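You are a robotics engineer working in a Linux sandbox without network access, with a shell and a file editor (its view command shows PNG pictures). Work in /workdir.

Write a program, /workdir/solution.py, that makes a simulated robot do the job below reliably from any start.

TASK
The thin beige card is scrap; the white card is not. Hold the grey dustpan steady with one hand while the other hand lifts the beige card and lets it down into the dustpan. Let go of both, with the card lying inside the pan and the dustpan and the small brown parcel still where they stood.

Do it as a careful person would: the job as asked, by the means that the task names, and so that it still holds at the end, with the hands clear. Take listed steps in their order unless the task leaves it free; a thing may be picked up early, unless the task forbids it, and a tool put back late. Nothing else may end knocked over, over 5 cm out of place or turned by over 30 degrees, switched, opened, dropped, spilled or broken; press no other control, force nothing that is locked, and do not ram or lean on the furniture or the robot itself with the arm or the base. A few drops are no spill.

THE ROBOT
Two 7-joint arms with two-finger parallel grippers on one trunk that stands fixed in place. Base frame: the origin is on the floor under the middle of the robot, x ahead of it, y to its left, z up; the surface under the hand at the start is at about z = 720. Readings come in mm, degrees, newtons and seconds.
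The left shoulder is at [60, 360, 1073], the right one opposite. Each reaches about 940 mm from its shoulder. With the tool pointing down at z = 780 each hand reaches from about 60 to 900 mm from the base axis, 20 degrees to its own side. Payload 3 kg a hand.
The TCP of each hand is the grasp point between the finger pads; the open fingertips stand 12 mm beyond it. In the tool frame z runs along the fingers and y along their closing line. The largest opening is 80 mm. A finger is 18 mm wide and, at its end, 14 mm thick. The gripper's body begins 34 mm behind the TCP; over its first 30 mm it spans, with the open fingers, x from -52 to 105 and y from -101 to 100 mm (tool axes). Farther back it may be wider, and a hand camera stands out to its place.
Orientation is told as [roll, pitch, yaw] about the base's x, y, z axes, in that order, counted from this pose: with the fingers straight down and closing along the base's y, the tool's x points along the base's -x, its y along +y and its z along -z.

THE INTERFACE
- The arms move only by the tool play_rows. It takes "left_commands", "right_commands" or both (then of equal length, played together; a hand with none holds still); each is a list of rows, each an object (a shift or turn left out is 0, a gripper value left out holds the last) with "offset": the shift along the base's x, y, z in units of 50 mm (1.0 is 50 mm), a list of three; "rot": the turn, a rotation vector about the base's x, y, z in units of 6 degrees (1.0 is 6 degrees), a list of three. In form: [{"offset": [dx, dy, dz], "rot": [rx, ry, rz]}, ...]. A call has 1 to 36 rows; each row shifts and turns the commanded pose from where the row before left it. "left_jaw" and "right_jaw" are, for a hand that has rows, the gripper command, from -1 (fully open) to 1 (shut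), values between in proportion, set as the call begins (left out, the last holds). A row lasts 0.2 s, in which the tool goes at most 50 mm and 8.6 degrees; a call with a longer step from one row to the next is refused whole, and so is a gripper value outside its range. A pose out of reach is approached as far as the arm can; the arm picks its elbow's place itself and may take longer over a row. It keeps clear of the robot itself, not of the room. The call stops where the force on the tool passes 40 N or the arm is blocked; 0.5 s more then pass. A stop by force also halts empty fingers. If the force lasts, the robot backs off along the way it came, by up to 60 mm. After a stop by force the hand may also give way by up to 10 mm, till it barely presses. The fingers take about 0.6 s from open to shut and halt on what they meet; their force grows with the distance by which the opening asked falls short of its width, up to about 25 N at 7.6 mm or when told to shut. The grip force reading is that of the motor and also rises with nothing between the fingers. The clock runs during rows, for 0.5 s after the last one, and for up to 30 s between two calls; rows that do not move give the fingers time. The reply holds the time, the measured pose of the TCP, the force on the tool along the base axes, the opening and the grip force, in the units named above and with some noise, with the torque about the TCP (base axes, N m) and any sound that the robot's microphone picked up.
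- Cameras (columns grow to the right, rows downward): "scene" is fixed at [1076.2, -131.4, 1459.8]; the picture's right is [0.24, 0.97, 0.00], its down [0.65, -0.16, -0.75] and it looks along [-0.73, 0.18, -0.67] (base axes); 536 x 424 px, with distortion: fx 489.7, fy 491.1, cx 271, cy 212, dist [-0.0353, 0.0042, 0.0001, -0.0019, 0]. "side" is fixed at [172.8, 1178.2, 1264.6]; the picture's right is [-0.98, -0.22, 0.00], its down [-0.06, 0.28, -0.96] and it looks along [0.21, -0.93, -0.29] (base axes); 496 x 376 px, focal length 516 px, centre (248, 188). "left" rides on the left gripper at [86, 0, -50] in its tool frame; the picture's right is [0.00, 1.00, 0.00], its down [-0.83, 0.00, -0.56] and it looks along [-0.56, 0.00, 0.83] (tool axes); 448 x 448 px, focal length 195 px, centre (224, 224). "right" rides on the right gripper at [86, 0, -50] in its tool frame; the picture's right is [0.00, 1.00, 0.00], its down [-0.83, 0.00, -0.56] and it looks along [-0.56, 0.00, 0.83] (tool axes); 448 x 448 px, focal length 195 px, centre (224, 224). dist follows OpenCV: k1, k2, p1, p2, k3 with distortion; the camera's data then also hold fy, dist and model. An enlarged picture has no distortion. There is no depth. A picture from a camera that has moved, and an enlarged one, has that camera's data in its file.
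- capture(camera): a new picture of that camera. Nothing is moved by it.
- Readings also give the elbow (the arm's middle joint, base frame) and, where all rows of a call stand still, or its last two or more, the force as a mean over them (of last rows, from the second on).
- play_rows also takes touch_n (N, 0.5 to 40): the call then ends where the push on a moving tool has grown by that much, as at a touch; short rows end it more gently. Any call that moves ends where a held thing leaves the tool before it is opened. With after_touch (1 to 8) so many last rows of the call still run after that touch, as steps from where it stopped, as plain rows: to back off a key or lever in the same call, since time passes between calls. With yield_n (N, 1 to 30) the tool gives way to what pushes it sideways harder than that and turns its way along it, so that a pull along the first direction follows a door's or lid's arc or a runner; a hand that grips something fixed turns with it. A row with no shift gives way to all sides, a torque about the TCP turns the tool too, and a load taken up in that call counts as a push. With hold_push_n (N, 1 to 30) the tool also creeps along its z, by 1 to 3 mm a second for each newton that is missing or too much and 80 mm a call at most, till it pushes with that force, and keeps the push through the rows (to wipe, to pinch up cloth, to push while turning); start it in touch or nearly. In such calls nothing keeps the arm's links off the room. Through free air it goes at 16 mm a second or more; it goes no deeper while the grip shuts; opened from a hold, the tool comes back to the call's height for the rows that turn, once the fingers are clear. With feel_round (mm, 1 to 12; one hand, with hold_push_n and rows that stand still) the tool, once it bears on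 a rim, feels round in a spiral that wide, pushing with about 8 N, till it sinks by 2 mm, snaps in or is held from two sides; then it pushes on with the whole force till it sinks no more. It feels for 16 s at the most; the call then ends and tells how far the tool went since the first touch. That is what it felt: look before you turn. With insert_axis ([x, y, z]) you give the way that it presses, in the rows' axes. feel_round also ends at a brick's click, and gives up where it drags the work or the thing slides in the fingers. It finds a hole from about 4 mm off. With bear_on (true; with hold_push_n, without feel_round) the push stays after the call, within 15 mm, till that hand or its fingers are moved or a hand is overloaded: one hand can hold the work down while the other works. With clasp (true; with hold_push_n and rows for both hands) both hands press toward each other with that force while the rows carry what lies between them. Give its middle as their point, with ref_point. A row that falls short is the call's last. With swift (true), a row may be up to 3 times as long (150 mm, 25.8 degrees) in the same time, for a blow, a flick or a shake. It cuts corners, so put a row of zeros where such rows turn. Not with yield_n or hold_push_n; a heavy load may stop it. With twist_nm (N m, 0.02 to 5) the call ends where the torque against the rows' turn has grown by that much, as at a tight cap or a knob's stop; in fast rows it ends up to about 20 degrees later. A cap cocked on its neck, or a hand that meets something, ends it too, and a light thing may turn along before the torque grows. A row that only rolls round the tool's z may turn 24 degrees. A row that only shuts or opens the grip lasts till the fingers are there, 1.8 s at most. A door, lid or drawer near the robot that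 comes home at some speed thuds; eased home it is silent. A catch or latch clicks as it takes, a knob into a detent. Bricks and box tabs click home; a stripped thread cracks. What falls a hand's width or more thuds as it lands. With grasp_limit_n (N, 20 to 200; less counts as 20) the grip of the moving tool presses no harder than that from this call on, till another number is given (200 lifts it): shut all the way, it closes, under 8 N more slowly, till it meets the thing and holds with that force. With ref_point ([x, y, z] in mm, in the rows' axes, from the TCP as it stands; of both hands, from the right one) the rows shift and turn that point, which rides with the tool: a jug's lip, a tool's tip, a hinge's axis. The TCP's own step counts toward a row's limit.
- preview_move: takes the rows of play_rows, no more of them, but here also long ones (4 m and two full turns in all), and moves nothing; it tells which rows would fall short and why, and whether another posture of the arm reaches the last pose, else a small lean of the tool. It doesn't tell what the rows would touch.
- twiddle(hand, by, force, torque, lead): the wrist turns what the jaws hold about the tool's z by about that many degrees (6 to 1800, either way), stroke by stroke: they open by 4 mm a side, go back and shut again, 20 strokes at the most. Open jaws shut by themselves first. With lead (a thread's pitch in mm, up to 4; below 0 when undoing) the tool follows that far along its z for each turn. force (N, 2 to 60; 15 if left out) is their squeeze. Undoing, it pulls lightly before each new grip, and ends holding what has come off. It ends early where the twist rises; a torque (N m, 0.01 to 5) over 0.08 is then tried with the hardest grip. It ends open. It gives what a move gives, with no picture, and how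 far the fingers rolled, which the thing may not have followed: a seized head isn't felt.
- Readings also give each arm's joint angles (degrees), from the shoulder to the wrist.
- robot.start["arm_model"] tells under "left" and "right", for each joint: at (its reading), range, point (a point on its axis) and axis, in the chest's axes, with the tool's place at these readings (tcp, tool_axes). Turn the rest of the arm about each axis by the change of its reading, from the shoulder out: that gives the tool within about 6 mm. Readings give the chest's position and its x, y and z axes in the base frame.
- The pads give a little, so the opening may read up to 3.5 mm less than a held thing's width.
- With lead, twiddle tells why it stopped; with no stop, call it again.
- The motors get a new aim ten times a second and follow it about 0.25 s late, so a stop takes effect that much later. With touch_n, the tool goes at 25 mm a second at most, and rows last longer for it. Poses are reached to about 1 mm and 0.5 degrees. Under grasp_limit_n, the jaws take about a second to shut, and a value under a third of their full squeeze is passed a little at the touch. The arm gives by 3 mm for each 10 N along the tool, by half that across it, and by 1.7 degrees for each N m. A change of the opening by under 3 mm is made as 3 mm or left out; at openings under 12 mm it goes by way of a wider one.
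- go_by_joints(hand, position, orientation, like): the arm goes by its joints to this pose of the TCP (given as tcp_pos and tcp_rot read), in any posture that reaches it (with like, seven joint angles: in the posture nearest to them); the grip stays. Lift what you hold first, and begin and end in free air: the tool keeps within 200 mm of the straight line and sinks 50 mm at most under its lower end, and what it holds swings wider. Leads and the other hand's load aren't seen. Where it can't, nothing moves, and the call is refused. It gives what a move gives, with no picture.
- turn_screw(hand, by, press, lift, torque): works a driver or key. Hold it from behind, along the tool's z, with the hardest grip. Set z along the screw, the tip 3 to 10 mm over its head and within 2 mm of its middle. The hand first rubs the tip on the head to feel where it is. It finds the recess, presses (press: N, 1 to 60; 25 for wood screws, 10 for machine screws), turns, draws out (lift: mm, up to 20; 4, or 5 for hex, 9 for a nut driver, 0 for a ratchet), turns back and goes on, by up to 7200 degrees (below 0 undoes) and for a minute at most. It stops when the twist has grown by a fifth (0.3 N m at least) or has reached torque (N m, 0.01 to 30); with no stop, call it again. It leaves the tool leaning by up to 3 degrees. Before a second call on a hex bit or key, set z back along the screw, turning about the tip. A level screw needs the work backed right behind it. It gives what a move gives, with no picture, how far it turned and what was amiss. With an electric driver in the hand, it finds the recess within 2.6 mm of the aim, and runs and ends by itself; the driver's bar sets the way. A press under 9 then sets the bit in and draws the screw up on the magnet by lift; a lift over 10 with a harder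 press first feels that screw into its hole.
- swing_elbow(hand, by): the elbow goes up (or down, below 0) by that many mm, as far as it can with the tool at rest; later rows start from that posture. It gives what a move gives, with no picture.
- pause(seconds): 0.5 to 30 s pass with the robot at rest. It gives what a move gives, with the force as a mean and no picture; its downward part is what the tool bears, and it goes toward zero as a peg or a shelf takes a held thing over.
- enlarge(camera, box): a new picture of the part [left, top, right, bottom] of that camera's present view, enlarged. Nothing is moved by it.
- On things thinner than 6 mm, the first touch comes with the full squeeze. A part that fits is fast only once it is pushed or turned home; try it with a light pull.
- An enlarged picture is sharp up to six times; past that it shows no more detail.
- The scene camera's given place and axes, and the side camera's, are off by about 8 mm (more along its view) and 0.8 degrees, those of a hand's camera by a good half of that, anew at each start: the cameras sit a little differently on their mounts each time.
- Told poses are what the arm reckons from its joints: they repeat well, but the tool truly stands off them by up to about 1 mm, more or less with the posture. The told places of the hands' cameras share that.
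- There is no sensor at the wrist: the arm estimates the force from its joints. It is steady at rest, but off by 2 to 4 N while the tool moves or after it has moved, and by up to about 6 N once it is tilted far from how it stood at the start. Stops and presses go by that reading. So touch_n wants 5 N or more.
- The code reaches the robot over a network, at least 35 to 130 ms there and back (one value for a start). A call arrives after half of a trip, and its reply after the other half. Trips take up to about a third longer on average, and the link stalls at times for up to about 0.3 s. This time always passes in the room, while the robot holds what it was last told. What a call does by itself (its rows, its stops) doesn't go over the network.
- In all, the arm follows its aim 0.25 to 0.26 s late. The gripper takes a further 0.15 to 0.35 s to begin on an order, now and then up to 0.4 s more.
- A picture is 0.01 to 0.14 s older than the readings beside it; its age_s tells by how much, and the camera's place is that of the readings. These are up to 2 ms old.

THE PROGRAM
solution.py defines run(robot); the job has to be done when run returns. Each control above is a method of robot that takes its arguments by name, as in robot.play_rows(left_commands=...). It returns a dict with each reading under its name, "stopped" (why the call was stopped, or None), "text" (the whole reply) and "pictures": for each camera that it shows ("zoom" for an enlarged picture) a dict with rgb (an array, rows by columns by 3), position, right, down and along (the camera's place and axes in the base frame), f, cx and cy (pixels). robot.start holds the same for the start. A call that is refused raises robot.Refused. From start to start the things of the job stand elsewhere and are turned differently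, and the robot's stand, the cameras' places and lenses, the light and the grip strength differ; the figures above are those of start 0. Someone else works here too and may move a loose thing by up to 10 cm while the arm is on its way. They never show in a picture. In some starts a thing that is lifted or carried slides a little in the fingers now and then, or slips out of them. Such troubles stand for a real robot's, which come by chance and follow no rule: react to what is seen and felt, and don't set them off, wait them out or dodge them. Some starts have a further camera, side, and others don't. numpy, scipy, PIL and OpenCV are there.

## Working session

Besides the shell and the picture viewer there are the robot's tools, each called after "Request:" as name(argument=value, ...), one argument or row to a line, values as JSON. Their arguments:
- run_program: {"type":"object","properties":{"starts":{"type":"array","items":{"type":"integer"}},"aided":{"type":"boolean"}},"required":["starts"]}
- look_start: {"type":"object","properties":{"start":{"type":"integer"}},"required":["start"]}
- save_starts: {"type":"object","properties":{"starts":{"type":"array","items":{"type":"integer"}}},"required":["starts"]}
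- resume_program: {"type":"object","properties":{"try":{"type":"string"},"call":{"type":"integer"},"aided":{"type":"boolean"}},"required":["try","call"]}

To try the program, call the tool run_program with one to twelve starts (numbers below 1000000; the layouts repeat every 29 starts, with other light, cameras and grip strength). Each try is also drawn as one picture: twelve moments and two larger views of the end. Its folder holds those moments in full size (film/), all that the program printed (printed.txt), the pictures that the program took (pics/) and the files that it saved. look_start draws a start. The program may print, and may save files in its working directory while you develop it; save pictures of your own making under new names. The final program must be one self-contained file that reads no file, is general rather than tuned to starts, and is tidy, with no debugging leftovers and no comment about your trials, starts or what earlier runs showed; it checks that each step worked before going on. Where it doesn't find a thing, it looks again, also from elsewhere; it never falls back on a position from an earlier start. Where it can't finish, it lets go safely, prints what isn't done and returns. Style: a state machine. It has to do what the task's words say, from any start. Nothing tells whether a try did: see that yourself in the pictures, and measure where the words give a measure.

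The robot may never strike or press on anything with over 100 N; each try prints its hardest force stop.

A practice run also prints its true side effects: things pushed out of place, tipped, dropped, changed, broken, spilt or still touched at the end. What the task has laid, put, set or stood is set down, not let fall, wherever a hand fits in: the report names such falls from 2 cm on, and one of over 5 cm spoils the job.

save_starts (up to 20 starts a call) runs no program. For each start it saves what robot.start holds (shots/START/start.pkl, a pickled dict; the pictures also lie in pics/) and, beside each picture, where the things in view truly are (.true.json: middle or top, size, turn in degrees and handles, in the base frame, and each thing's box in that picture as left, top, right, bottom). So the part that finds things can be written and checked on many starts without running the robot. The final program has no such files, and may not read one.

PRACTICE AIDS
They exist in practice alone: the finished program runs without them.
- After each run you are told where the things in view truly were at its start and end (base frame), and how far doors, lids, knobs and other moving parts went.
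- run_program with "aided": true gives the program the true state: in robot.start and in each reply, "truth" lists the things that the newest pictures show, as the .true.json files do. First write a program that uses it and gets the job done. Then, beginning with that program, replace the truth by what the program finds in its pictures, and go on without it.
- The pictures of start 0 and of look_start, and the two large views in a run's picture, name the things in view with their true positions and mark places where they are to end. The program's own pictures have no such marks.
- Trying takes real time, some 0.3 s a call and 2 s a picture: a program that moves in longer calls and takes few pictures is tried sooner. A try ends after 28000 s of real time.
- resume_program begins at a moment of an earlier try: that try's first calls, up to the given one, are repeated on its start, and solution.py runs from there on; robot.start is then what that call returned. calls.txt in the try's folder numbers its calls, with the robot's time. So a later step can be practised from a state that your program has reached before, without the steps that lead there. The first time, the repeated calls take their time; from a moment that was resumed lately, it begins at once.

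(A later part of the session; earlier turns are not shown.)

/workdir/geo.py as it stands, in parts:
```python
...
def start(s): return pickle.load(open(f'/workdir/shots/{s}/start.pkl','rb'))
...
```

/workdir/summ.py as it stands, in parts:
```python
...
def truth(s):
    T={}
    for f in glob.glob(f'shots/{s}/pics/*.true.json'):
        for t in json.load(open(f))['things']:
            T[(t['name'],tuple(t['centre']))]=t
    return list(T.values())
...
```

View /workdir/viz/z.png

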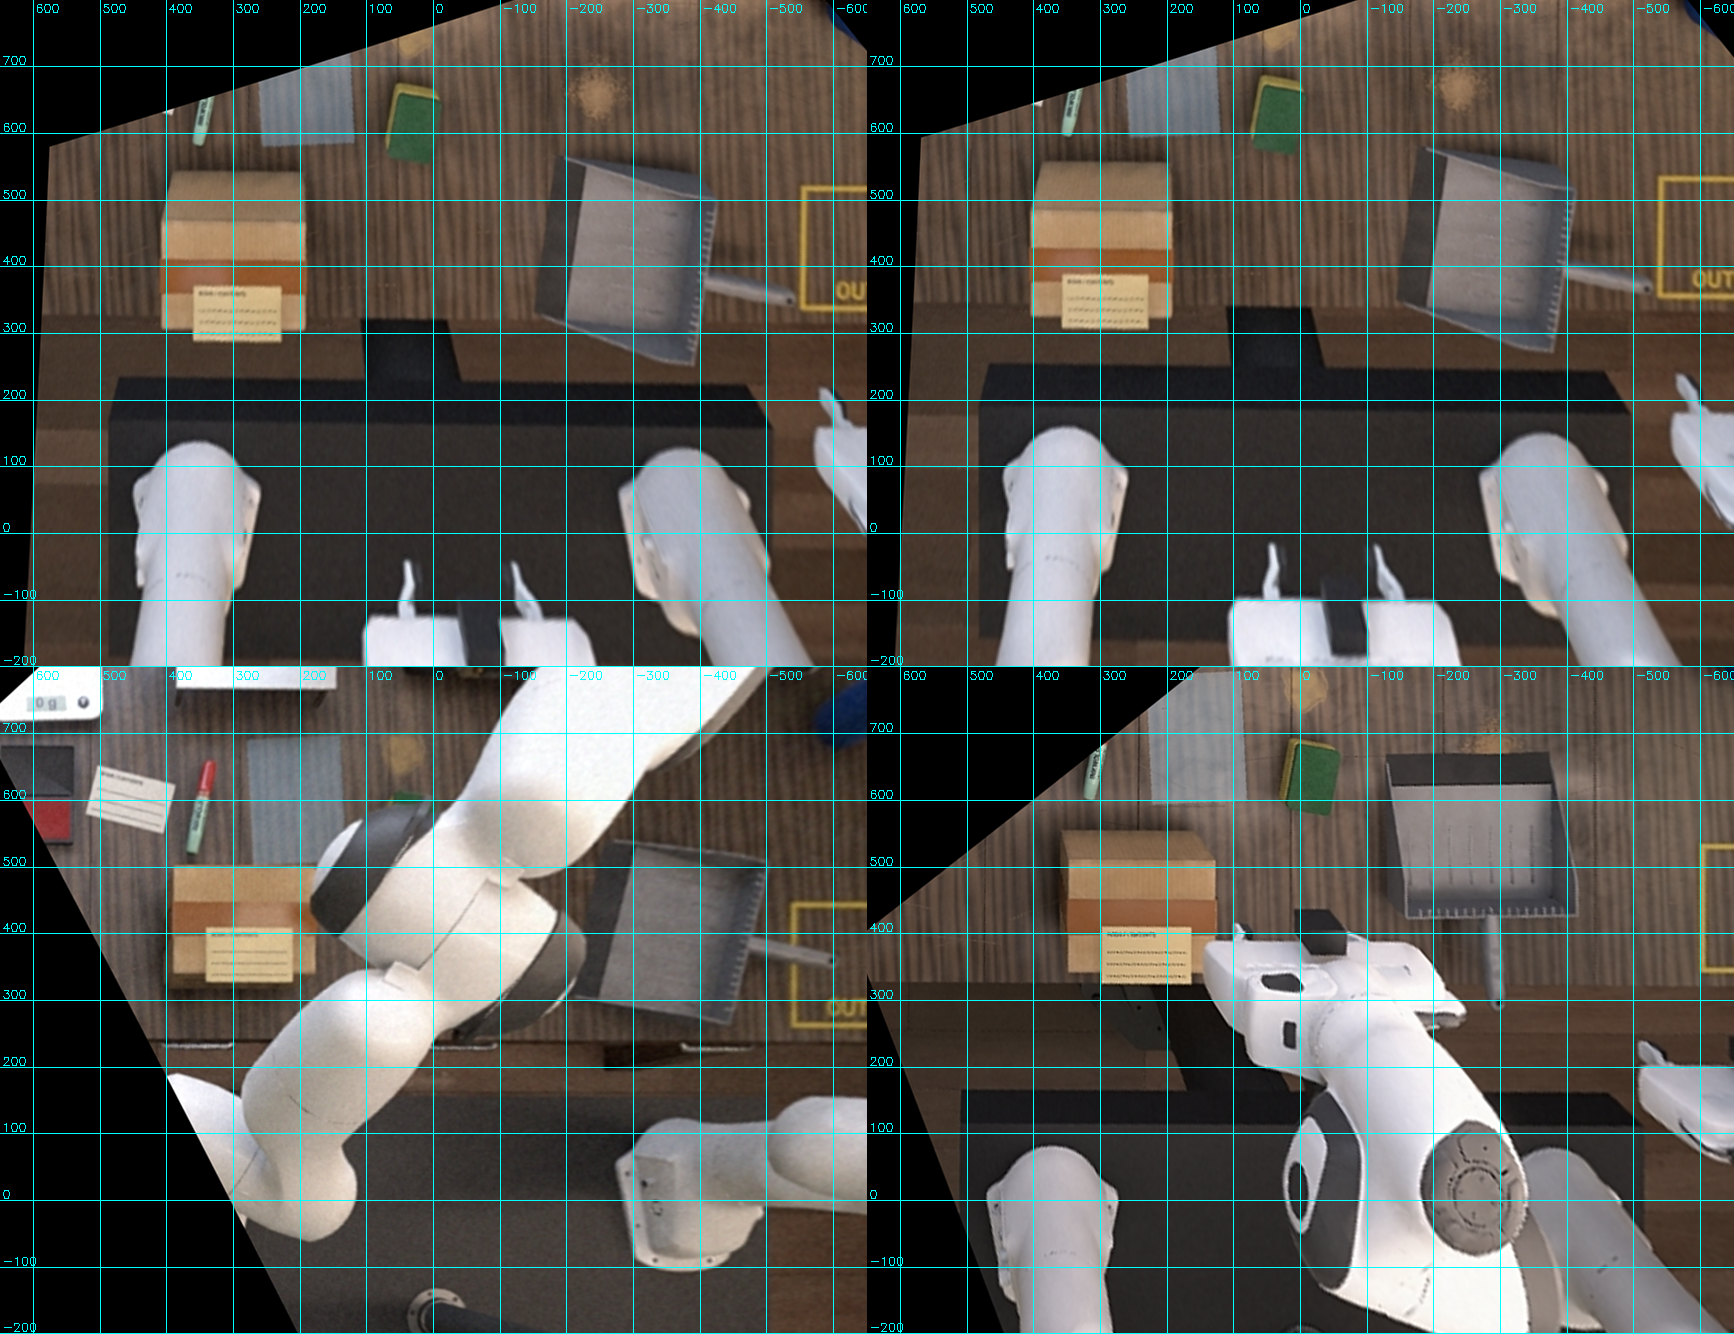

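```bash
cd /workdir; cat > kin.py <<'E'
import numpy as np,pickle
from scipy.spatial.transform import Rotation as Rot
DOWN=np.diag([-1.,1,-1])
def rv(axis,deg): return Rot.from_rotvec(np.asarray(axis,float)/np.linalg.norm(axis)*np.radians(deg)).as_matrix()
def Rz(d): return rv([0,0,1],d)
def Ry(d): return rv([0,1,0],d)
def Rx(d): return rv([1,0,0],d)
def rod(a,t):
    K=np.array([[0,-a[2],a[1]],[a[2],0,-a[0]],[-a[1],a[0],0]])
    return np.eye(3)+np.sin(t)*K+(1-np.cos(t))*K@K
class Arm:
    def __init__(s,st,side):
        m=st['arm_model'][side]; c=np.array(st['chest position']); s.side=side
        s.at=np.array(m['at']); s.rng=np.array(m['range']); s.pt=np.array(m['point'])+c
        s.ax=np.array(m['axis']); s.ax/=np.linalg.norm(s.ax,axis=1)[:,None]
        s.tcp=np.array(m['tcp'])+c; s.R0=Rot.from_matrix(np.array(m['tool_axes']).T).as_matrix()
    def fk(s,q):
        R=np.eye(3); t=np.zeros(3); P=[];A=[]
        for i in range(7):
            P.append(R@s.pt[i]+t); A.append(R@s.ax[i])
            r=rod(s.ax[i],np.radians(q[i]-s.at[i]))
            t=t+R@(s.pt[i]-r@s.pt[i]); R=R@r
        return R@s.tcp+t,R@s.R0,np.array(P),np.array(A)
    def ik(s,p,R,q0,n=60,margin=4):
        q=np.array(q0,float); lo,hi=s.rng[:,0]+margin,s.rng[:,1]-margin
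        for it in range(n):
            x,Q,P,A=s.fk(q)
            e=np.r_[(p-x)/300,Rot.from_matrix(R@Q.T).as_rotvec()]
            if np.linalg.norm(e)<1e-3: return q
            J=np.vstack([np.cross(A,x-P).T/300,A.T])
            free=np.ones(7,bool)
            for k in range(2):
                Jf=J*free
                dq=np.degrees(Jf.T@np.linalg.solve(Jf@Jf.T+2e-3*np.eye(6),e))
                hit=((q<=lo+1e-6)&(dq<0))|((q>=hi-1e-6)&(dq>0))
                if not hit.any(): break
                free&=~hit
            q=np.clip(q+dq*min(1,25/(np.abs(dq).max()+1e-9)),lo,hi)
        return None
def grasp_R(a,tilt,flip):
    z=np.array([1.,0,0]); y=np.array([0,0,1.])*flip; x=np.cross(y,z)
    return Ry(tilt)@Rz(a)@np.c_[x,y,z]
E
python3 - <<'E'
from kin import *
from geo import start
np.set_printoptions(precision=0,suppress=True,linewidth=200)
st=start(0); L=Arm(st,'left'); Rr=Arm(st,'right')
print(L.fk(L.at)[0], Rr.fk(Rr.at)[0])
s2=start(5); print(L.fk(s2['left_joint angles'])[0], s2['left_tcp_pos'])
rng=np.random.default_rng(0)
for bx,by in [(400,300),(400,200),(500,300),(500,200)]:
  for a in (0,30,45,60,-45):
    for flip in (1,-1):
      tilt=15
      p=np.array([bx-87+3,by-6-50*np.sign(a),820+70*np.sin(np.radians(tilt))])
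      R=grasp_R(a,tilt,flip)
      sols=[]
      for k in range(25):
        q0=L.at+rng.normal(size=7)*[50,30,50,20,60,40,70]
        q=L.ik(p,R,np.clip(q0,L.rng[:,0]+5,L.rng[:,1]-5))
        if q is not None:
            m=np.minimum(q-L.rng[:,0],L.rng[:,1]-q).min()
            sols.append((m,q))
      sols.sort(key=lambda t:-t[0])
      if sols:
        m,q=sols[0]; P=L.fk(q)[2]
        print(bx,by,'a',a,'flip',flip,len(sols),'margin %.0f'%m,q,'elbow',P[3],'wrist',P[4])
      else: print(bx,by,'a',a,'flip',flip,'none')
E
```

```text
[ 628.  262. 1021.] [ 557. -272. 1021.]
[ 538.   33. 1096.] [537.7, 33.6, 1095.9]
400 300 a 0 flip 1 none
400 300 a 0 flip -1 1 margin 9 [ -10.  -87.  143.  165. -148.    1.   20.] elbow [-247.  259. 1024.] wrist [108. 211. 863.]
400 300 a 30 flip 1 15 margin 8 [ 15.  22.  45. 166. -92.  93.  84.] elbow [ 214.  260. 1343.] wrist [161. 148. 970.]
400 300 a 30 flip -1 8 margin 8 [ 26.  19.  35. 166. -89.  88. -96.] elbow [ 188.  244. 1350.] wrist [161. 148. 970.]
400 300 a 45 flip 1 22 margin 17 [  2.  37.  55. 157. -83. 109.  83.] elbow [ 286.  286. 1297.] wrist [190. 105. 962.]
400 300 a 45 flip -1 3 margin 16 [ 25.  24.  35. 158. -77.  93. -99.] elbow [ 213.  235. 1333.] wrist [187. 108. 963.]
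400 300 a 60 flip 1 19 margin 27 [-13.  64.  64. 147. -81. 136.  89.] elbow [ 368.  356. 1180.] wrist [237.  66. 950.]
400 300 a 60 flip -1 10 margin 26 [  6.  40.  50. 148. -71. 111. -97.] elbow [ 296.  273. 1281.] wrist [230.  70. 952.]
400 300 a -45 flip 1 6 margin 9 [  59.  -79. -149.  151. -152.  -24.  -71.] elbow [ -70.  660. 1061.] wrist [173. 511. 790.]
400 300 a -45 flip -1 9 margin 6 [  46.  -91. -132.  151.  158.  -24. -192.] elbow [-117.  628. 1014.] wrist [229. 551. 843.]
400 200 a 0 flip 1 15 margin 11 [-13. -88. 150. 158. 135.  -6. -78.] elbow [-241.  248. 1011.] wrist [ 94. 213. 809.]
400 200 a 0 flip -1 18 margin 10 [-14. -89. 145. 154. 154.  -7.  78.] elbow [-236.  237. 1013.] wrist [ 94. 176. 809.]
400 200 a 30 flip 1 16 margin 22 [  6.  45.  61. 152. -93. 115.  79.] elbow [ 303.  264. 1269.] wrist [157.  55. 970.]
400 200 a 30 flip -1 9 margin 22 [  12.   37.   56.  152.  -89.  107. -101.] elbow [ 269.  245. 1295.] wrist [157.  55. 970.]
400 200 a 45 flip 1 16 margin 32 [ 16.  42.  52. 142. -77. 112.  79.] elbow [ 282.  229. 1274.] wrist [185.  10. 962.]
400 200 a 45 flip -1 9 margin 31 [  27.   34.   42.  143.  -73.  104. -103.] elbow [ 239.  207. 1299.] wrist [183.  12. 962.]
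400 200 a 60 flip 1 18 margin 41 [ 23.  43.  44. 133. -64. 113.  78.] elbow [ 275.  206. 1265.] wrist [223. -26. 952.]
400 200 a 60 flip -1 11 margin 42 [ 11.  54.  56. 132. -70. 125. -97.] elbow [ 324.  239. 1222.] wrist [229. -30. 952.]
400 200 a -45 flip 1 17 margin 7 [-126.   92.   45.  162.  133.   -5.   13.] elbow [ -78.  648. 1004.] wrist [238. 451. 879.]
400 200 a -45 flip -1 15 margin 9 [-126.   90.   49.  165.  122.   -3. -152.] elbow [ -73.  653. 1020.] wrist [238. 445. 902.]
500 300 a 0 flip 1 1 margin 4 [-110.   85.   43.  170.  144.   61.    5.] elbow [   2.  679. 1037.] wrist [218. 382. 900.]
500 300 a 0 flip -1 12 margin 5 [ -70.  -44.  120.  169. -143.   56.  -51.] elbow [  41.  102. 1272.] wrist [234. 239. 958.]
500 300 a 30 flip 1 20 margin 17 [-71. -35. 123. 157. -91.  48.  82.] elbow [  54.  130. 1304.] wrist [259. 152. 970.]
500 300 a 30 flip -1 22 margin 16 [-75. -32. 126. 158. -92.  52. -99.] elbow [  70.  141. 1315.] wrist [259. 152. 970.]
500 300 a 45 flip 1 17 margin 24 [ 15.  27.  31. 150. -91.  93.  73.] elbow [ 247.  266. 1324.] wrist [278. 116. 962.]
500 300 a 45 flip -1 8 margin 24 [  23.   25.   23.  150.  -89.   89. -107.] elbow [ 232.  250. 1328.] wrist [278. 116. 962.]
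500 300 a 60 flip 1 20 margin 34 [ -3.  43.  49. 140. -85. 114.  72.] elbow [ 317.  311. 1268.] wrist [315.  78. 952.]
500 300 a 60 flip -1 15 margin 34 [  -3.   43.   49.  140.  -85.  114. -108.] elbow [ 318.  312. 1267.] wrist [315.  78. 952.]
500 300 a -45 flip 1 17 margin 13 [  91.  -34. -126.  161.   96.   53.   95.] elbow [ 131.  574. 1309.] wrist [292. 485. 962.]
500 300 a -45 flip -1 22 margin 13 [-78.  27.  45. 161.  99.  61. -84.] elbow [ 158.  539. 1328.] wrist [290. 483. 962.]
500 200 a 0 flip 1 17 margin 11 [ -77.  -26.  128.  163. -131.   59.  103.] elbow [  82.  166. 1335.] wrist [238. 174. 974.]
500 200 a 0 flip -1 7 margin 13 [ -63.  -38.  119.  161. -129.   48.  -68.] elbow [  20.  124. 1295.] wrist [237. 161. 970.]
500 200 a 30 flip 1 16 margin 28 [ 58.  23.  -1. 146. -89.  76.  72.] elbow [ 167.  191. 1331.] wrist [251.  65. 969.]
500 200 a 30 flip -1 7 margin 28 [  51.   23.    6.  146.  -91.   79. -109.] elbow [ 180.  200. 1331.] wrist [251.  65. 969.]
500 200 a 45 flip 1 20 margin 37 [  9.  42.  48. 137. -90. 110.  69.] elbow [ 299.  259. 1272.] wrist [274.  20. 961.]
500 200 a 45 flip -1 7 margin 37 [  17.   37.   40.  137.  -86.  103. -112.] elbow [ 274.  239. 1287.] wrist [274.  21. 961.]
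500 200 a 60 flip 1 20 margin 48 [ 14.  47.  44. 126. -78. 116.  69.] elbow [ 310.  241. 1246.] wrist [311. -19. 951.]
500 200 a 60 flip -1 11 margin 48 [  24.   41.   34.  126.  -73.  108. -113.] elbow [ 277.  213. 1267.] wrist [308. -18. 951.]
500 200 a -45 flip 1 13 margin 11 [-71.  34.  54. 163. 120.  57.  83.] elbow [ 195.  545. 1306.] wrist [305. 398. 958.]
500 200 a -45 flip -1 22 margin 13 [  93.  -54. -118.  161.  117.   39. -108.] elbow [ 148.  634. 1228.] wrist [315. 409. 952.]
```

```bash
cd /workdir; cat > lib0.py <<'E'
import numpy as np
from scipy.spatial.transform import Rotation as Rot
np.set_printoptions(precision=1,suppress=True,linewidth=200)
DOWN=np.diag([-1.,1,-1])
def rv(axis,deg): return Rot.from_rotvec(np.asarray(axis,float)/np.linalg.norm(axis)*np.radians(deg)).as_matrix()
def Rz(d): return rv([0,0,1],d)
def Ry(d): return rv([0,1,0],d)
def Rx(d): return rv([1,0,0],d)
def grasp_R(a,tilt,flip=1):
    z=np.array([1.,0,0]); y=np.array([0,0,1.])*flip; x=np.cross(y,z)
    return Ry(tilt)@Rz(a)@np.c_[x,y,z]
class B:
    def __init__(s,robot): s.r=robot; s.last=robot.start; s.truth=robot.start.get('truth')
    def upd(s,r,tag=''):
        if 'left_tcp_pos' in r or 'right_tcp_pos' in r:
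            s.last={**s.last,**r}
        if r.get('truth'): s.truth=r['truth']
        if r.get('stopped'): print('STOP',tag,r['stopped'])
        return r
    def pose(s,h):
        return np.array(s.last[h+'_tcp_pos']),Rot.from_euler('xyz',s.last[h+'_tcp_rot'],degrees=True).as_matrix()@DOWN
    def rows(s,p0,R0,p,R,step=40,turn=7.5,n=None):
        w=Rot.from_matrix(R@R0.T).as_rotvec(degrees=True); d=np.asarray(p)-p0
        n=n or int(max(1,np.ceil(np.linalg.norm(d)/step),np.ceil(np.linalg.norm(w)/turn)))
        return [{'offset':list(d/n/50),'rot':list(w/n/6)} for _ in range(n)]
    def move(s,h,p,R=None,step=40,turn=7.5,jaw=None,**kw):
        p0,R0=s.pose(h); R=R0 if R is None else R
        rows=s.rows(p0,R0,p,R,step,turn)
        for i in range(0,len(rows),36):
            a={h+'_commands':rows[i:i+36],**kw}
            if jaw is not None: a[h+'_jaw']=jaw
            r=s.upd(s.r.play_rows(**a),h)
            if r.get('stopped'): break
        p1,R1=s.pose(h)
        print(h,'t',s.last['t'],'at',p1,'err',p1-p,'%.1f deg'%Rot.from_matrix(R1@R.T).magnitude().__mul__(57.3),'F',s.last[h+'_force'],'w',s.last[h+'_width'],'q',s.last[h+'_joint angles'],'pics',list(r.get('pictures',{})))
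        return r
    def jaw(s,h,j,n=5,**kw):
        r=s.upd(s.r.play_rows(**{h+'_commands':[{}]*n,h+'_jaw':j},**kw))
        print(h,'jaw',j,'w',s.last[h+'_width'],'grip',s.last[h+'_grip_force'],'F',s.last[h+'_force'],'M',s.last[h+'_moment'],s.pose(h)[0]); return r
    def cap(s,c): return s.upd(s.r.capture(camera=c))['pictures'][c]
    def zoom(s,c,box): return s.upd(s.r.enlarge(camera=c,box=[int(v) for v in box]))['pictures']['zoom']
    def thing(s,name,high=None):
        T=s.truth['things'] if isinstance(s.truth,dict) else s.truth
        return [t for t in T if t['name']==name and (high is None or (t['centre'][2]>760)==high)]
def project(p,P):
    d=np.asarray(P,float)-p['position']; z=d@p['along']
    return np.stack([p['f']*(d@p['right'])/z+p['cx'],p['f']*(d@p['down'])/z+p['cy']],-1)
def zoom_at(b,c,pic,P,half):
    u=project(pic,P); u=np.clip(u,half,448-half)
    return b.zoom(c,[u[0]-half,u[1]-half,u[0]+half,u[1]+half])
E
cat > e1.py <<'E'
def run(robot):
    b=B(robot)
    pan=b.thing('dustpan')[0]; card=b.thing('contents card',True)[0]
    c=np.array(card['centre'])
    b.move('left',[380,250,1080],Ry(15)@DOWN)
    b.move('right',[400,-280,1080],Ry(15)@DOWN)
    pl=b.cap('left'); zoom_at(b,'left',pl,c,80)
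    pr=b.cap('right'); z=zoom_at(b,'right',pr,pan['centre'],110); print({k:(v if k!='rgb' else v.shape) for k,v in z.items()})
    h=np.array(pan['handles'][0]); R=Rz(pan['yaw'])@DOWN
    b.move('right',h+[0,0,100],R); b.cap('right')
    b.move('right',h,R,step=20); b.cap('right')
    r=b.jaw('right',1); print(r['text']); b.cap('right')
    a,tilt=45,15
    R=grasp_R(a,tilt); 
    p=c+[-37.5+0,-40,0]+np.array([0,0,75*np.sin(np.radians(tilt))])
    pre=p-R[:,2]*60
    b.move('left',pre+[0,0,120],R); b.cap('left')
    b.move('left',pre,R); b.cap('left');b.cap('scene');b.cap('side')
    b.move('left',p,R,step=10); b.cap('left');b.cap('scene');b.cap('side')
    print(b.thing('contents card',True),b.thing('small parcel'))
    b.jaw('left',1); b.cap('left')
    print(b.thing('contents card',True),b.thing('small parcel'))
    b.move('left',p+[0,0,60],R,step=15); b.cap('left');b.cap('scene')
    print(b.thing('contents card',True),b.thing('small parcel'))
E
cat lib0.py e1.py > solution.py
```

```text
(no output)
```

Request:
run_program(
  starts=[0],
  aided=true,
)

```text
start 0: the program ran to its end; ended at 22 s after 27 calls; force stops 0; side effects: box card is still touched; dustpan is still touched; picture: runs/003_start0/film.png
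truly, at the start (base frame, mm): dustpan middle [449.0, -194.0, 752.0], turned 2.0 degrees; contents card middle [400.0, 294.0, 820.0], turned -90.0 degrees; red-ink marker pen middle [635.0, 348.0, 730.0], turned 168.0 degrees; marker cap middle [687.0, 337.0, 731.0], turned 168.0 degrees; polythene sleeve middle [660.0, 200.0, 720.0], its own corners [[562.0, 265.0, 720.0], [569.0, 125.0, 720.0], [759.0, 135.0, 720.0], [751.0, 275.0, 720.0]], 100% lying open; small parcel middle [450.0, 300.0, 770.0], turned -90.0 degrees; contents card middle [660.0, 450.0, 720.0], turned -104.0 degrees; sponge middle [610.0, 40.0, 736.0]; sealer arm middle [970.0, 272.0, 875.0], turned to -24.0 degrees (shut -24.0, open 0.0); cushion machine switch middle [895.0, -370.0, 844.0], turned to -10.0 degrees (shut -10.0, open 10.0); tape dispenser lever middle [930.0, -191.0, 888.0], turned to -0.0 degrees (shut 0.0, open 65.0); sealer timer dial middle [915.0, 125.0, 754.0], turned to 0.0 degrees (shut 0.0, open 120.0); postal scale tare button middle [796.0, 522.0, 739.0], slid to -0.0 (shut 0.0, open 2.0); heat sealer middle [904.0, 260.0, 767.0], turned -90.0 degrees; cotton wick middle [885.0, -7.0, 783.0]; bare tape core middle [910.0, -270.0, 755.0], turned -90.0 degrees
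truly, at the end (base frame, mm): dustpan middle [449.0, -195.0, 752.0], turned 2.0 degrees; contents card middle [403.0, 295.0, 888.0], turned -89.0 degrees; small parcel middle [450.0, 300.0, 770.0], turned -90.0 degrees; third bench drawer middle [517.0, -99.0, 589.0], slid to 0.0 (shut 0.0, open 320.0); red-ink marker pen middle [635.0, 348.0, 730.0], turned 168.0 degrees; polythene sleeve middle [660.0, 200.0, 720.0], its own corners [[562.0, 265.0, 720.0], [569.0, 125.0, 720.0], [759.0, 135.0, 720.0], [751.0, 275.0, 720.0]], 100% lying open; second bench drawer middle [517.0, 330.0, 589.0], slid to 0.0 (shut 0.0, open 320.0); sponge middle [610.0, 40.0, 736.0]; marker cap middle [687.0, 337.0, 731.0], turned 168.0 degrees; contents card middle [660.0, 450.0, 720.0], turned -104.0 degrees; fourth bench drawer middle [517.0, -519.0, 589.0], slid to 0.0 (shut 0.0, open 320.0)
truly, parts that move: sealer arm turns from -24 (shut) to 0 (open) degrees: -24 at the start, -24 to -24 on the way, -24 at the end; cushion machine switch turns from -10 (shut) to 10 (open) degrees: -10 at the start, -10 to -10 on the way, -10 at the end; tape dispenser lever turns from 0 (shut) to 65 (open) degrees: -0 at the start, -0 to -0 on the way, -0 at the end; sealer timer dial turns from 0 (shut) to 120 (open) degrees: 0 at the start, 0 to 0 on the way, 0 at the end; postal scale tare button slides from 0 (shut) to 2 (open) mm: -0 at the start, -0 to -0 on the way, -0 at the end; third bench drawer slides from 0 (shut) to 320 (open) mm: 0 at the start, 0 to 0 on the way, 0 at the end; fourth bench drawer slides from 0 (shut) to 320 (open) mm: 0 at the start, 0 to 0 on the way, 0 at the end; second bench drawer slides from 0 (shut) to 320 (open) mm: 0 at the start, 0 to 0 on the way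, 0 at the end
 [-1.5, 0.4, 0.9] w 80.0 q [23.9, 13.8, -0.2, 166.7, -26.0, -0.4, 47.6] pics []
right jaw 1 w 21.8 grip 24.9 F [-1.2, -0.2, 1.0] M [-0.29, -0.11, 0.12] [ 331.6 -198.1  768.9]
t: 10.2
left_tcp_pos: [379.6, 250.3, 1079.7]
left_tcp_rot: [-0.1, 15.0, 0.2]
left_force: [-0.4, 0.5, 0.7]
left_mean force: [-0.36, 0.54, 0.61]
left_moment: [-0.03, -0.15, 0.02]
left_width: 80.0
left_grip_force: 0.0
left_joint angles: [9.1, -28.8, 6.6, 143.7, 7.1, 79.6, 12.5]
left_elbow: [-21.2, 362.8, 1388.8]
right_tcp_pos: [331.6, -198.1, 768.9]
right_tcp_rot: [0.0, 0.1, 2.1]
right_force: [-1.2, -0.2, 1.0]
right_mean force: [-1.31, 0.41, 1.11]
right_moment: [-0.29, -0.11, 0.12]
right_width: 21.8
right_grip_force: 24.9
right_joint angles: [24.1, 13.7, -0.3, 166.7, -26.0, -0.3, 47.7]
right_elbow: [201.9, -297.0, 1360.0]
right joints allow a turn about the tool's z of: [140.0, -290.0]
chest position: [-0.0, -0.0, 1072.9]
chest axes: [[1.0, 0.0, 0.0], [0.0, 1.0, 0.0], [0.0, 0.0, 1.0]]
left t 13.6 at [322.8 211.6 970.7] err [1.3 0.  0.3] 0.4 deg F [0.1, 5.1, 1.8] w 80.0 q [5.5, -18.1, 63.8, 163.4, -56.5, 77.5, 49.2] pics []
left t 15.1 at [321.  211.3 850.7] err [-0.5 -0.3  0.3] 0.5 deg F [0.3, 3.8, 1.5] w 80.0 q [10.2, 31.8, 51.5, 153.4, -78.0, 104.8, 79.4] pics []
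left t 17.4 at [362.6 253.8 839.2] err [ 0.1 -0.2 -0.2] 0.4 deg F [1.1, 2.9, 1.3] w 80.0 q [4.5, 29.3, 45.8, 156.1, -87.9, 99.7, 77.4] pics []
[{'name': 'contents card', 'centre': [400.0, 294.0, 820.0], 'size': [120.0, 75.0, 1.0], 'yaw': -90.0, 'tilt': 0, 'foot_top_z': [820.0, 821.0]}] [{'name': 'small parcel', 'centre': [450.0, 300.0, 770.0], 'size': [200.0, 150.0, 100.0], 'yaw': -90.0, 'tilt': 0, 'foot_top_z': [720.0, 820.0]}]
left jaw 1 w 0.2 grip 25.2 F [0.6, 3.4, 2.4] M [0.06, -0.26, -0.11] [362.4 253.7 839.3]
[{'name': 'contents card', 'centre': [403.0, 295.0, 829.0], 'size': [120.0, 75.0, 1.0], 'yaw': -89.0, 'tilt': 14, 'foot_top_z': [820.0, 838.0]}] [{'name': 'small parcel', 'centre': [450.0, 300.0, 770.0], 'size': [200.0, 150.0, 100.0], 'yaw': -90.0, 'tilt': 0, 'foot_top_z': [720.0, 820.0]}]
left t 21.5 at [362.2 254.8 899.1] err [-0.3  0.8 -0.3] 0.3 deg F [0.7, 4.2, 1.0] w 0.2 q [-2.3, 10.5, 56.1, 161.5, -80.6, 89.9, 68.4] pics []
[{'name': 'contents card', 'centre': [403.0, 295.0, 888.0], 'size': [120.0, 75.0, 1.0], 'yaw': -89.0, 'tilt': 15, 'foot_top_z': [878.0, 898.0]}] [{'name': 'small parcel', 'centre': [450.0, 300.0, 770.0], 'size': [200.0, 150.0, 100.0], 'yaw': -90.0, 'tilt': 0, 'foot_top_z': [720.0, 820.0]}]
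```

```bash
cd /workdir; cut -c1-200 runs/003_start0/printed.txt | head -6; ls runs/003_start0/ runs/003_start0/pics | tr '\n' ' '; cat > sheet.py <<'E'
import sys,cv2,numpy as np,os
out=sys.argv[1]; cols=int(sys.argv[2]); sz=int(sys.argv[3]); ims=[]
for f in sys.argv[4:]:
    im=cv2.imread(f); h,w=im.shape[:2]; k=min(sz/w,sz/h); im=cv2.resize(im,None,fx=k,fy=k,interpolation=cv2.INTER_AREA if k<1 else cv2.INTER_CUBIC)
    c=np.zeros((sz,sz,3),np.uint8); c[:im.shape[0],:im.shape[1]]=im[:sz,:sz]
    cv2.putText(c,f.replace('runs/','').replace('/pics','')[-32:-4]+f' {w}',(4,16),0,.5,(0,255,255),1); ims.append(c)
while len(ims)%cols: ims.append(np.zeros_like(ims[0]))
cv2.imwrite(out,np.vstack([np.hstack(ims[i:i+cols]) for i in range(0,len(ims),cols)]))
E
python3 sheet.py viz/z.png 4 448 $(ls runs/003_start0/pics/*.png | grep -v /000_ | head -16)
```

```text
left t 2.0 at [ 379.7  250.2 1079.4] err [-0.3  0.2 -0.6] 0.3 deg F [0.3, 0.3, 0.1] w 80.0 q [9.1, -29.0, 6.7, 143.9, 7.1, 79.4, 12.5] pics []
right t 3.5 at [ 399.4 -279.8 1080.2] err [-0.6  0.2  0.2] 0.6 deg F [0.3, 0.3, -0.5] w 80.0 q [7.0, -26.9, 4.2, 142.2, 4.8, 78.9, 9.1] pics []
{'position': array([ 327.6, -280.5, 1151. ]), 'right': array([0., 1., 0.]), 'down': array([ 0.9, -0. ,  0.3]), 'along': array([ 0.3,  0. , -0.9]), 'f': 396.4, 'cx': 142.5, 'cy': 244.4, 'age_s': 0.025,
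right t 5.8 at [ 331.1 -197.8  869.3] err [0.1 0.2 0.3] 0.6 deg F [-0.1, -1.3, -0.2] w 80.0 q [15.5, -14.2, 18.7, 170.8, 11.6, 23.8, 21.0] pics []
right t 7.7 at [ 331.4 -198.1  768.7] err [ 0.4 -0.1 -0.3] 0.2 deg F [-1.5, 0.4, 0.9] w 80.0 q [23.9, 13.8, -0.2, 166.7, -26.0, -0.4, 47.6] pics []
right jaw 1 w 21.8 grip 24.9 F [-1.2, -0.2, 1.0] M [-0.29, -0.11, 0.12] [ 331.6 -198.1  768.9]
runs/003_start0/: calls.txt film film.png pics printed.txt solution.py  runs/003_start0/pics: 000_left.json 000_left.png 000_right.json 000_right.png 000_scene.json 000_scene.png 000_side.json 000_side.png 003_left.json 003_left.png 004_zoom.json 004_zoom.png 005_right.json 005_right.png 006_zoom.json 006_zoom.png 009_right.json 009_right.png 011_right.json 011_right.png 013_right.json 013_right.png 016_left.json 016_left.png 018_left.json 018_left.png 019_scene.json 019_scene.png 020_side.json 020_side.png 022_left.json 022_left.png 023_scene.json 023_scene.png 024_side.json 024_side.png 026_left.json 026_left.png 028_left.json 028_left.png 029_scene.json 029_scene.png 
```

View /workdir/viz/z.png

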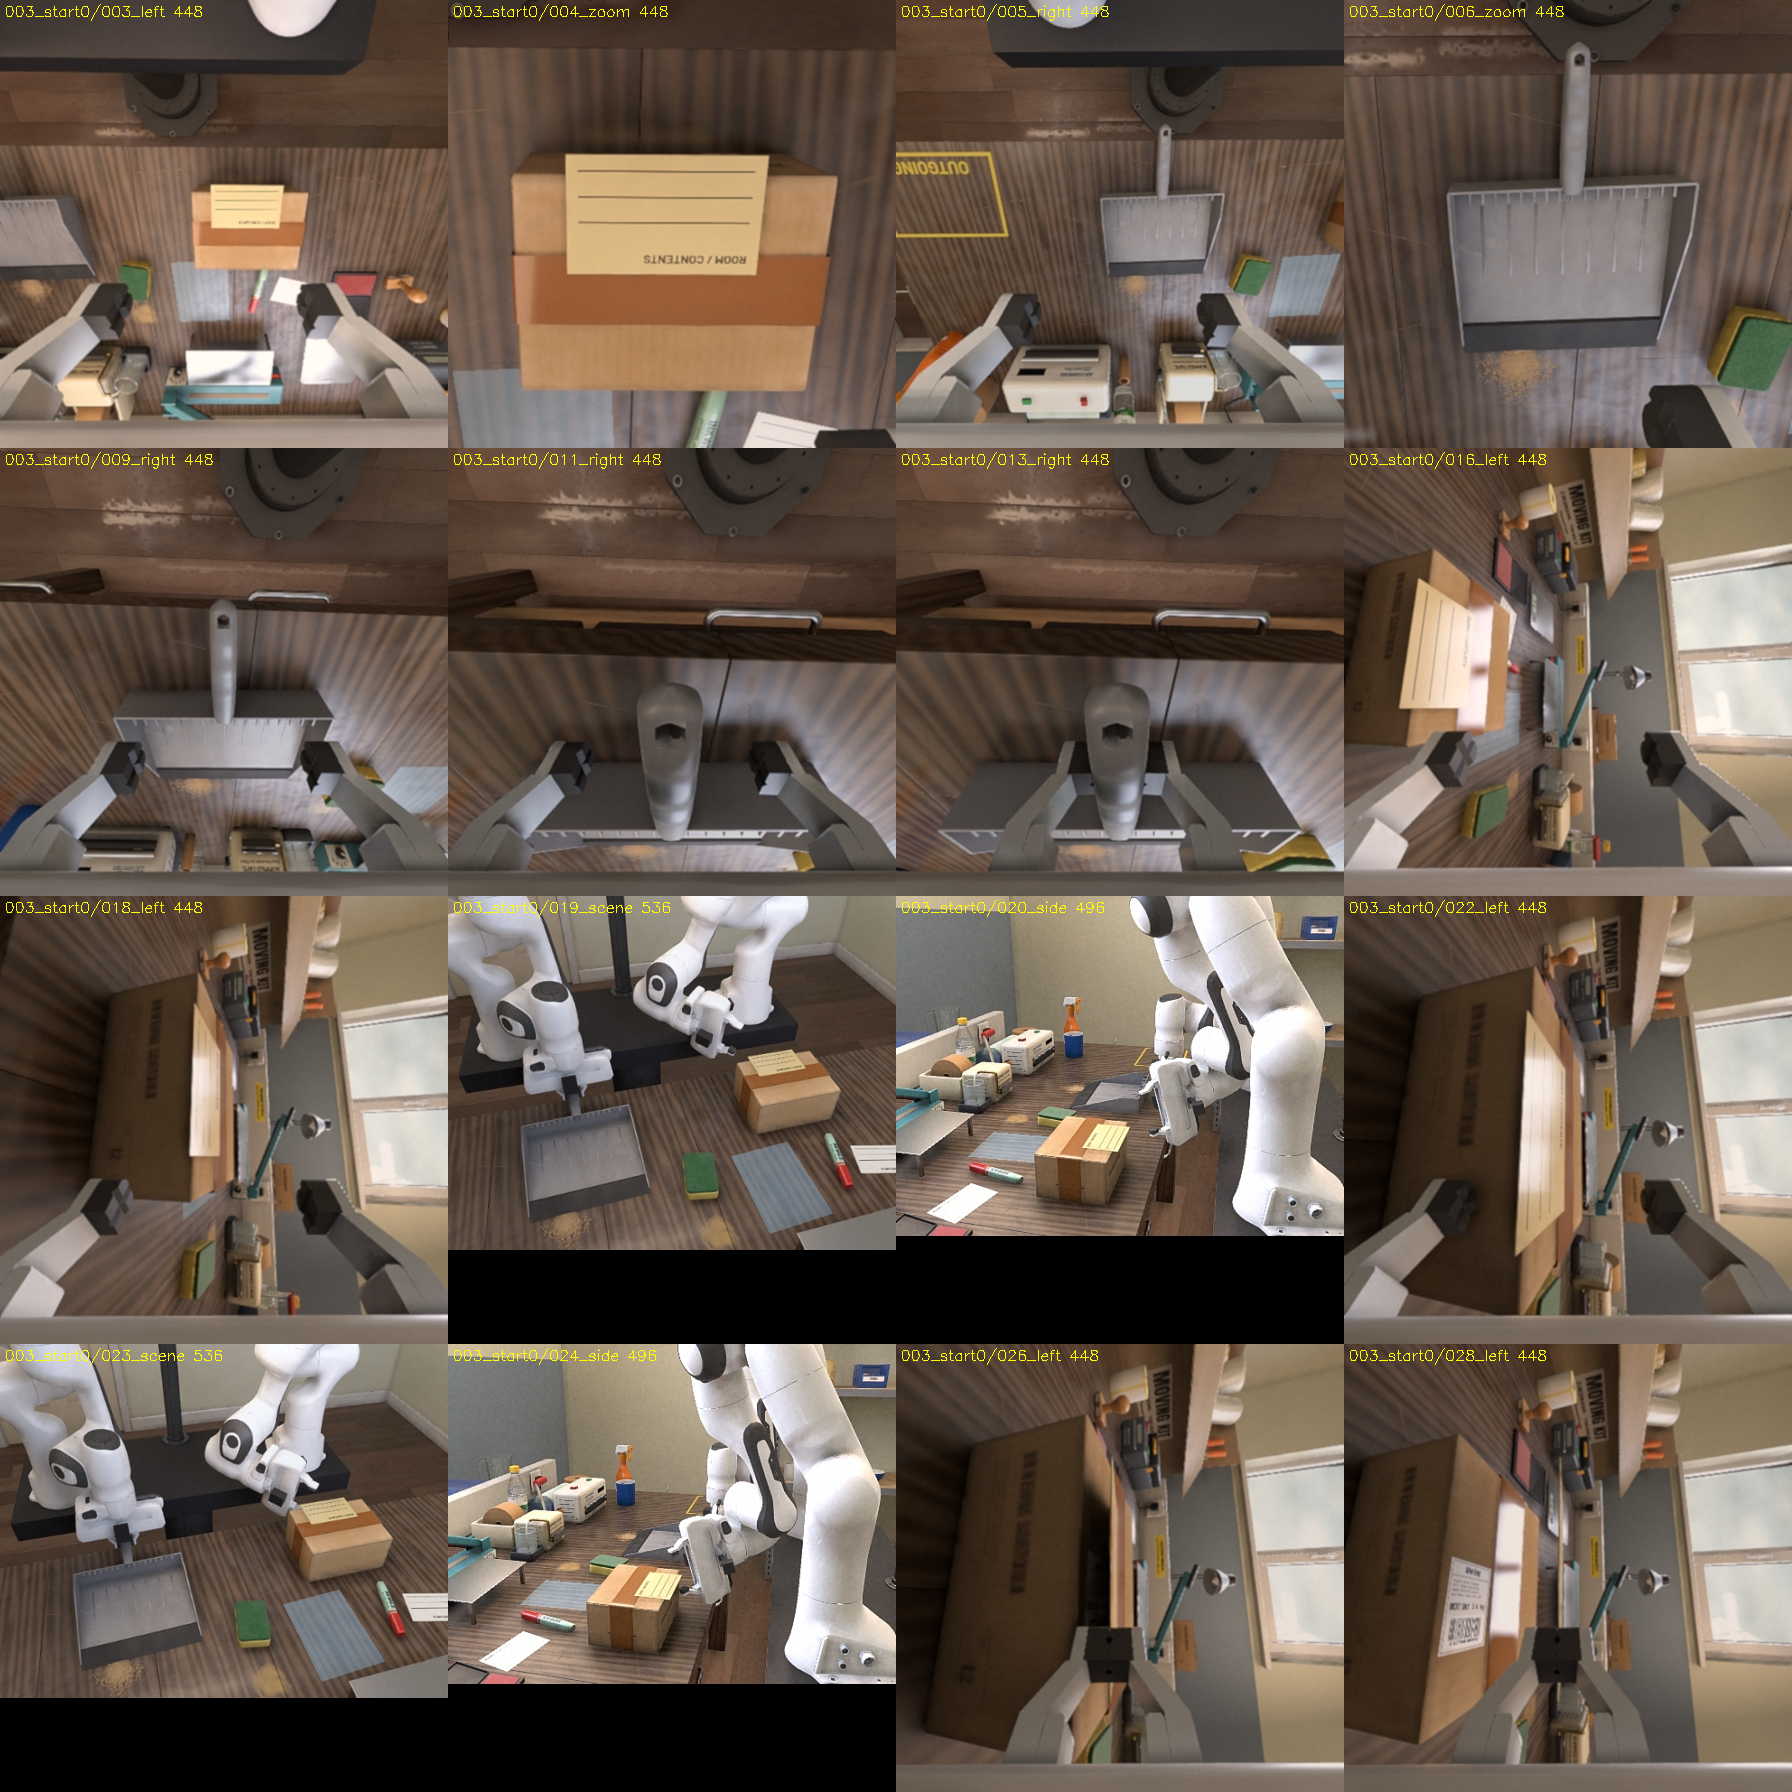

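```bash
cd /workdir; cat > e2.py <<'E'
import sys,json
def run(robot):
    sys.stdout=open('log.txt','w',buffering=1)
    b=B(robot)
    def state(tag):
        for c in ('scene',):
            b.cap(c)
        p,R=b.pose('left')
        cs=[t for t in b.thing('contents card') if not(abs(t['yaw']+104)<2 and t['centre'][2]==720 and t['centre'][0]>600)]
        print('TRUTH',tag,[(t['centre'],t['yaw'],t['tilt'],R.T@(t['centre']-p)) for t in cs],[(t['centre'],t['yaw']) for t in b.thing('dustpan')+b.thing('small parcel')])
    pan=b.thing('dustpan')[0]; card=b.thing('contents card',True)[0]
    print('TRUTH start',pan['centre'],pan['yaw'],card['centre'])
    c=np.array(card['centre'])
    b.move('left',[380,250,1080],Ry(15)@DOWN)
    b.move('right',[400,-300,1080],Ry(15)@DOWN)
    b.jaw('left',1); b.jaw('left',-1)
    pl=b.cap('left'); card=b.thing('contents card',True)[0]; c=np.array(card['centre']); zoom_at(b,'left',pl,c,80)
    pr=b.cap('right'); pan=b.thing('dustpan')[0]; z=zoom_at(b,'right',pr,pan['centre'],110)
    state('overview')
    for k in range(2):
        h=np.array(pan['handles'][0]); R=Rz(pan['yaw'] if pan['yaw']>-50 else pan['yaw']+180)@DOWN
        if abs(pan['yaw'])<45: R=Rz(pan['yaw'])@Rx(20)@DOWN
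        b.move('right',h-R[:,2]*80,R); b.cap('right'); pan=b.thing('dustpan')[0]
        if np.linalg.norm(pan['handles'][0]-h)<3: break
    b.move('right',h,R,step=20)
    r=b.jaw('right',1); state('held')
    a,tilt=45,15
    R=grasp_R(a,tilt)
    for k in range(2):
        p=c+[-37.5+0,-40,0]+np.array([0,0,75*np.sin(np.radians(tilt))])
        pre=p-R[:,2]*30
        b.move('left',pre+[0,0,120],R); b.cap('left')
        b.move('left',pre,R); b.cap('left'); state('pre')
        c2=np.array(b.thing('contents card',True)[0]['centre'])
        if np.linalg.norm(c2-c)<3: break
        c=c2; b.move('left',pre+[0,0,120],R)
    b.move('left',p,R,step=10)
    b.jaw('left',1); state('pinched')
    b.move('left',p+[0,0,50],R,step=15); state('lifted')
    R2=grasp_R(45,15); 
    b.move('left',[480,100,900],R2,step=20); state('carried')
    R3=Rz(-50)@Ry(50)@grasp_R(0,0)
    b.move('left',[500,60,920],R3,step=20,turn=5); state('turned')
    b.move('left',[500,60,880],R3,step=5,turn=5); state('down')
E
cat lib0.py e2.py > solution.py
```

```text
(no output)
```

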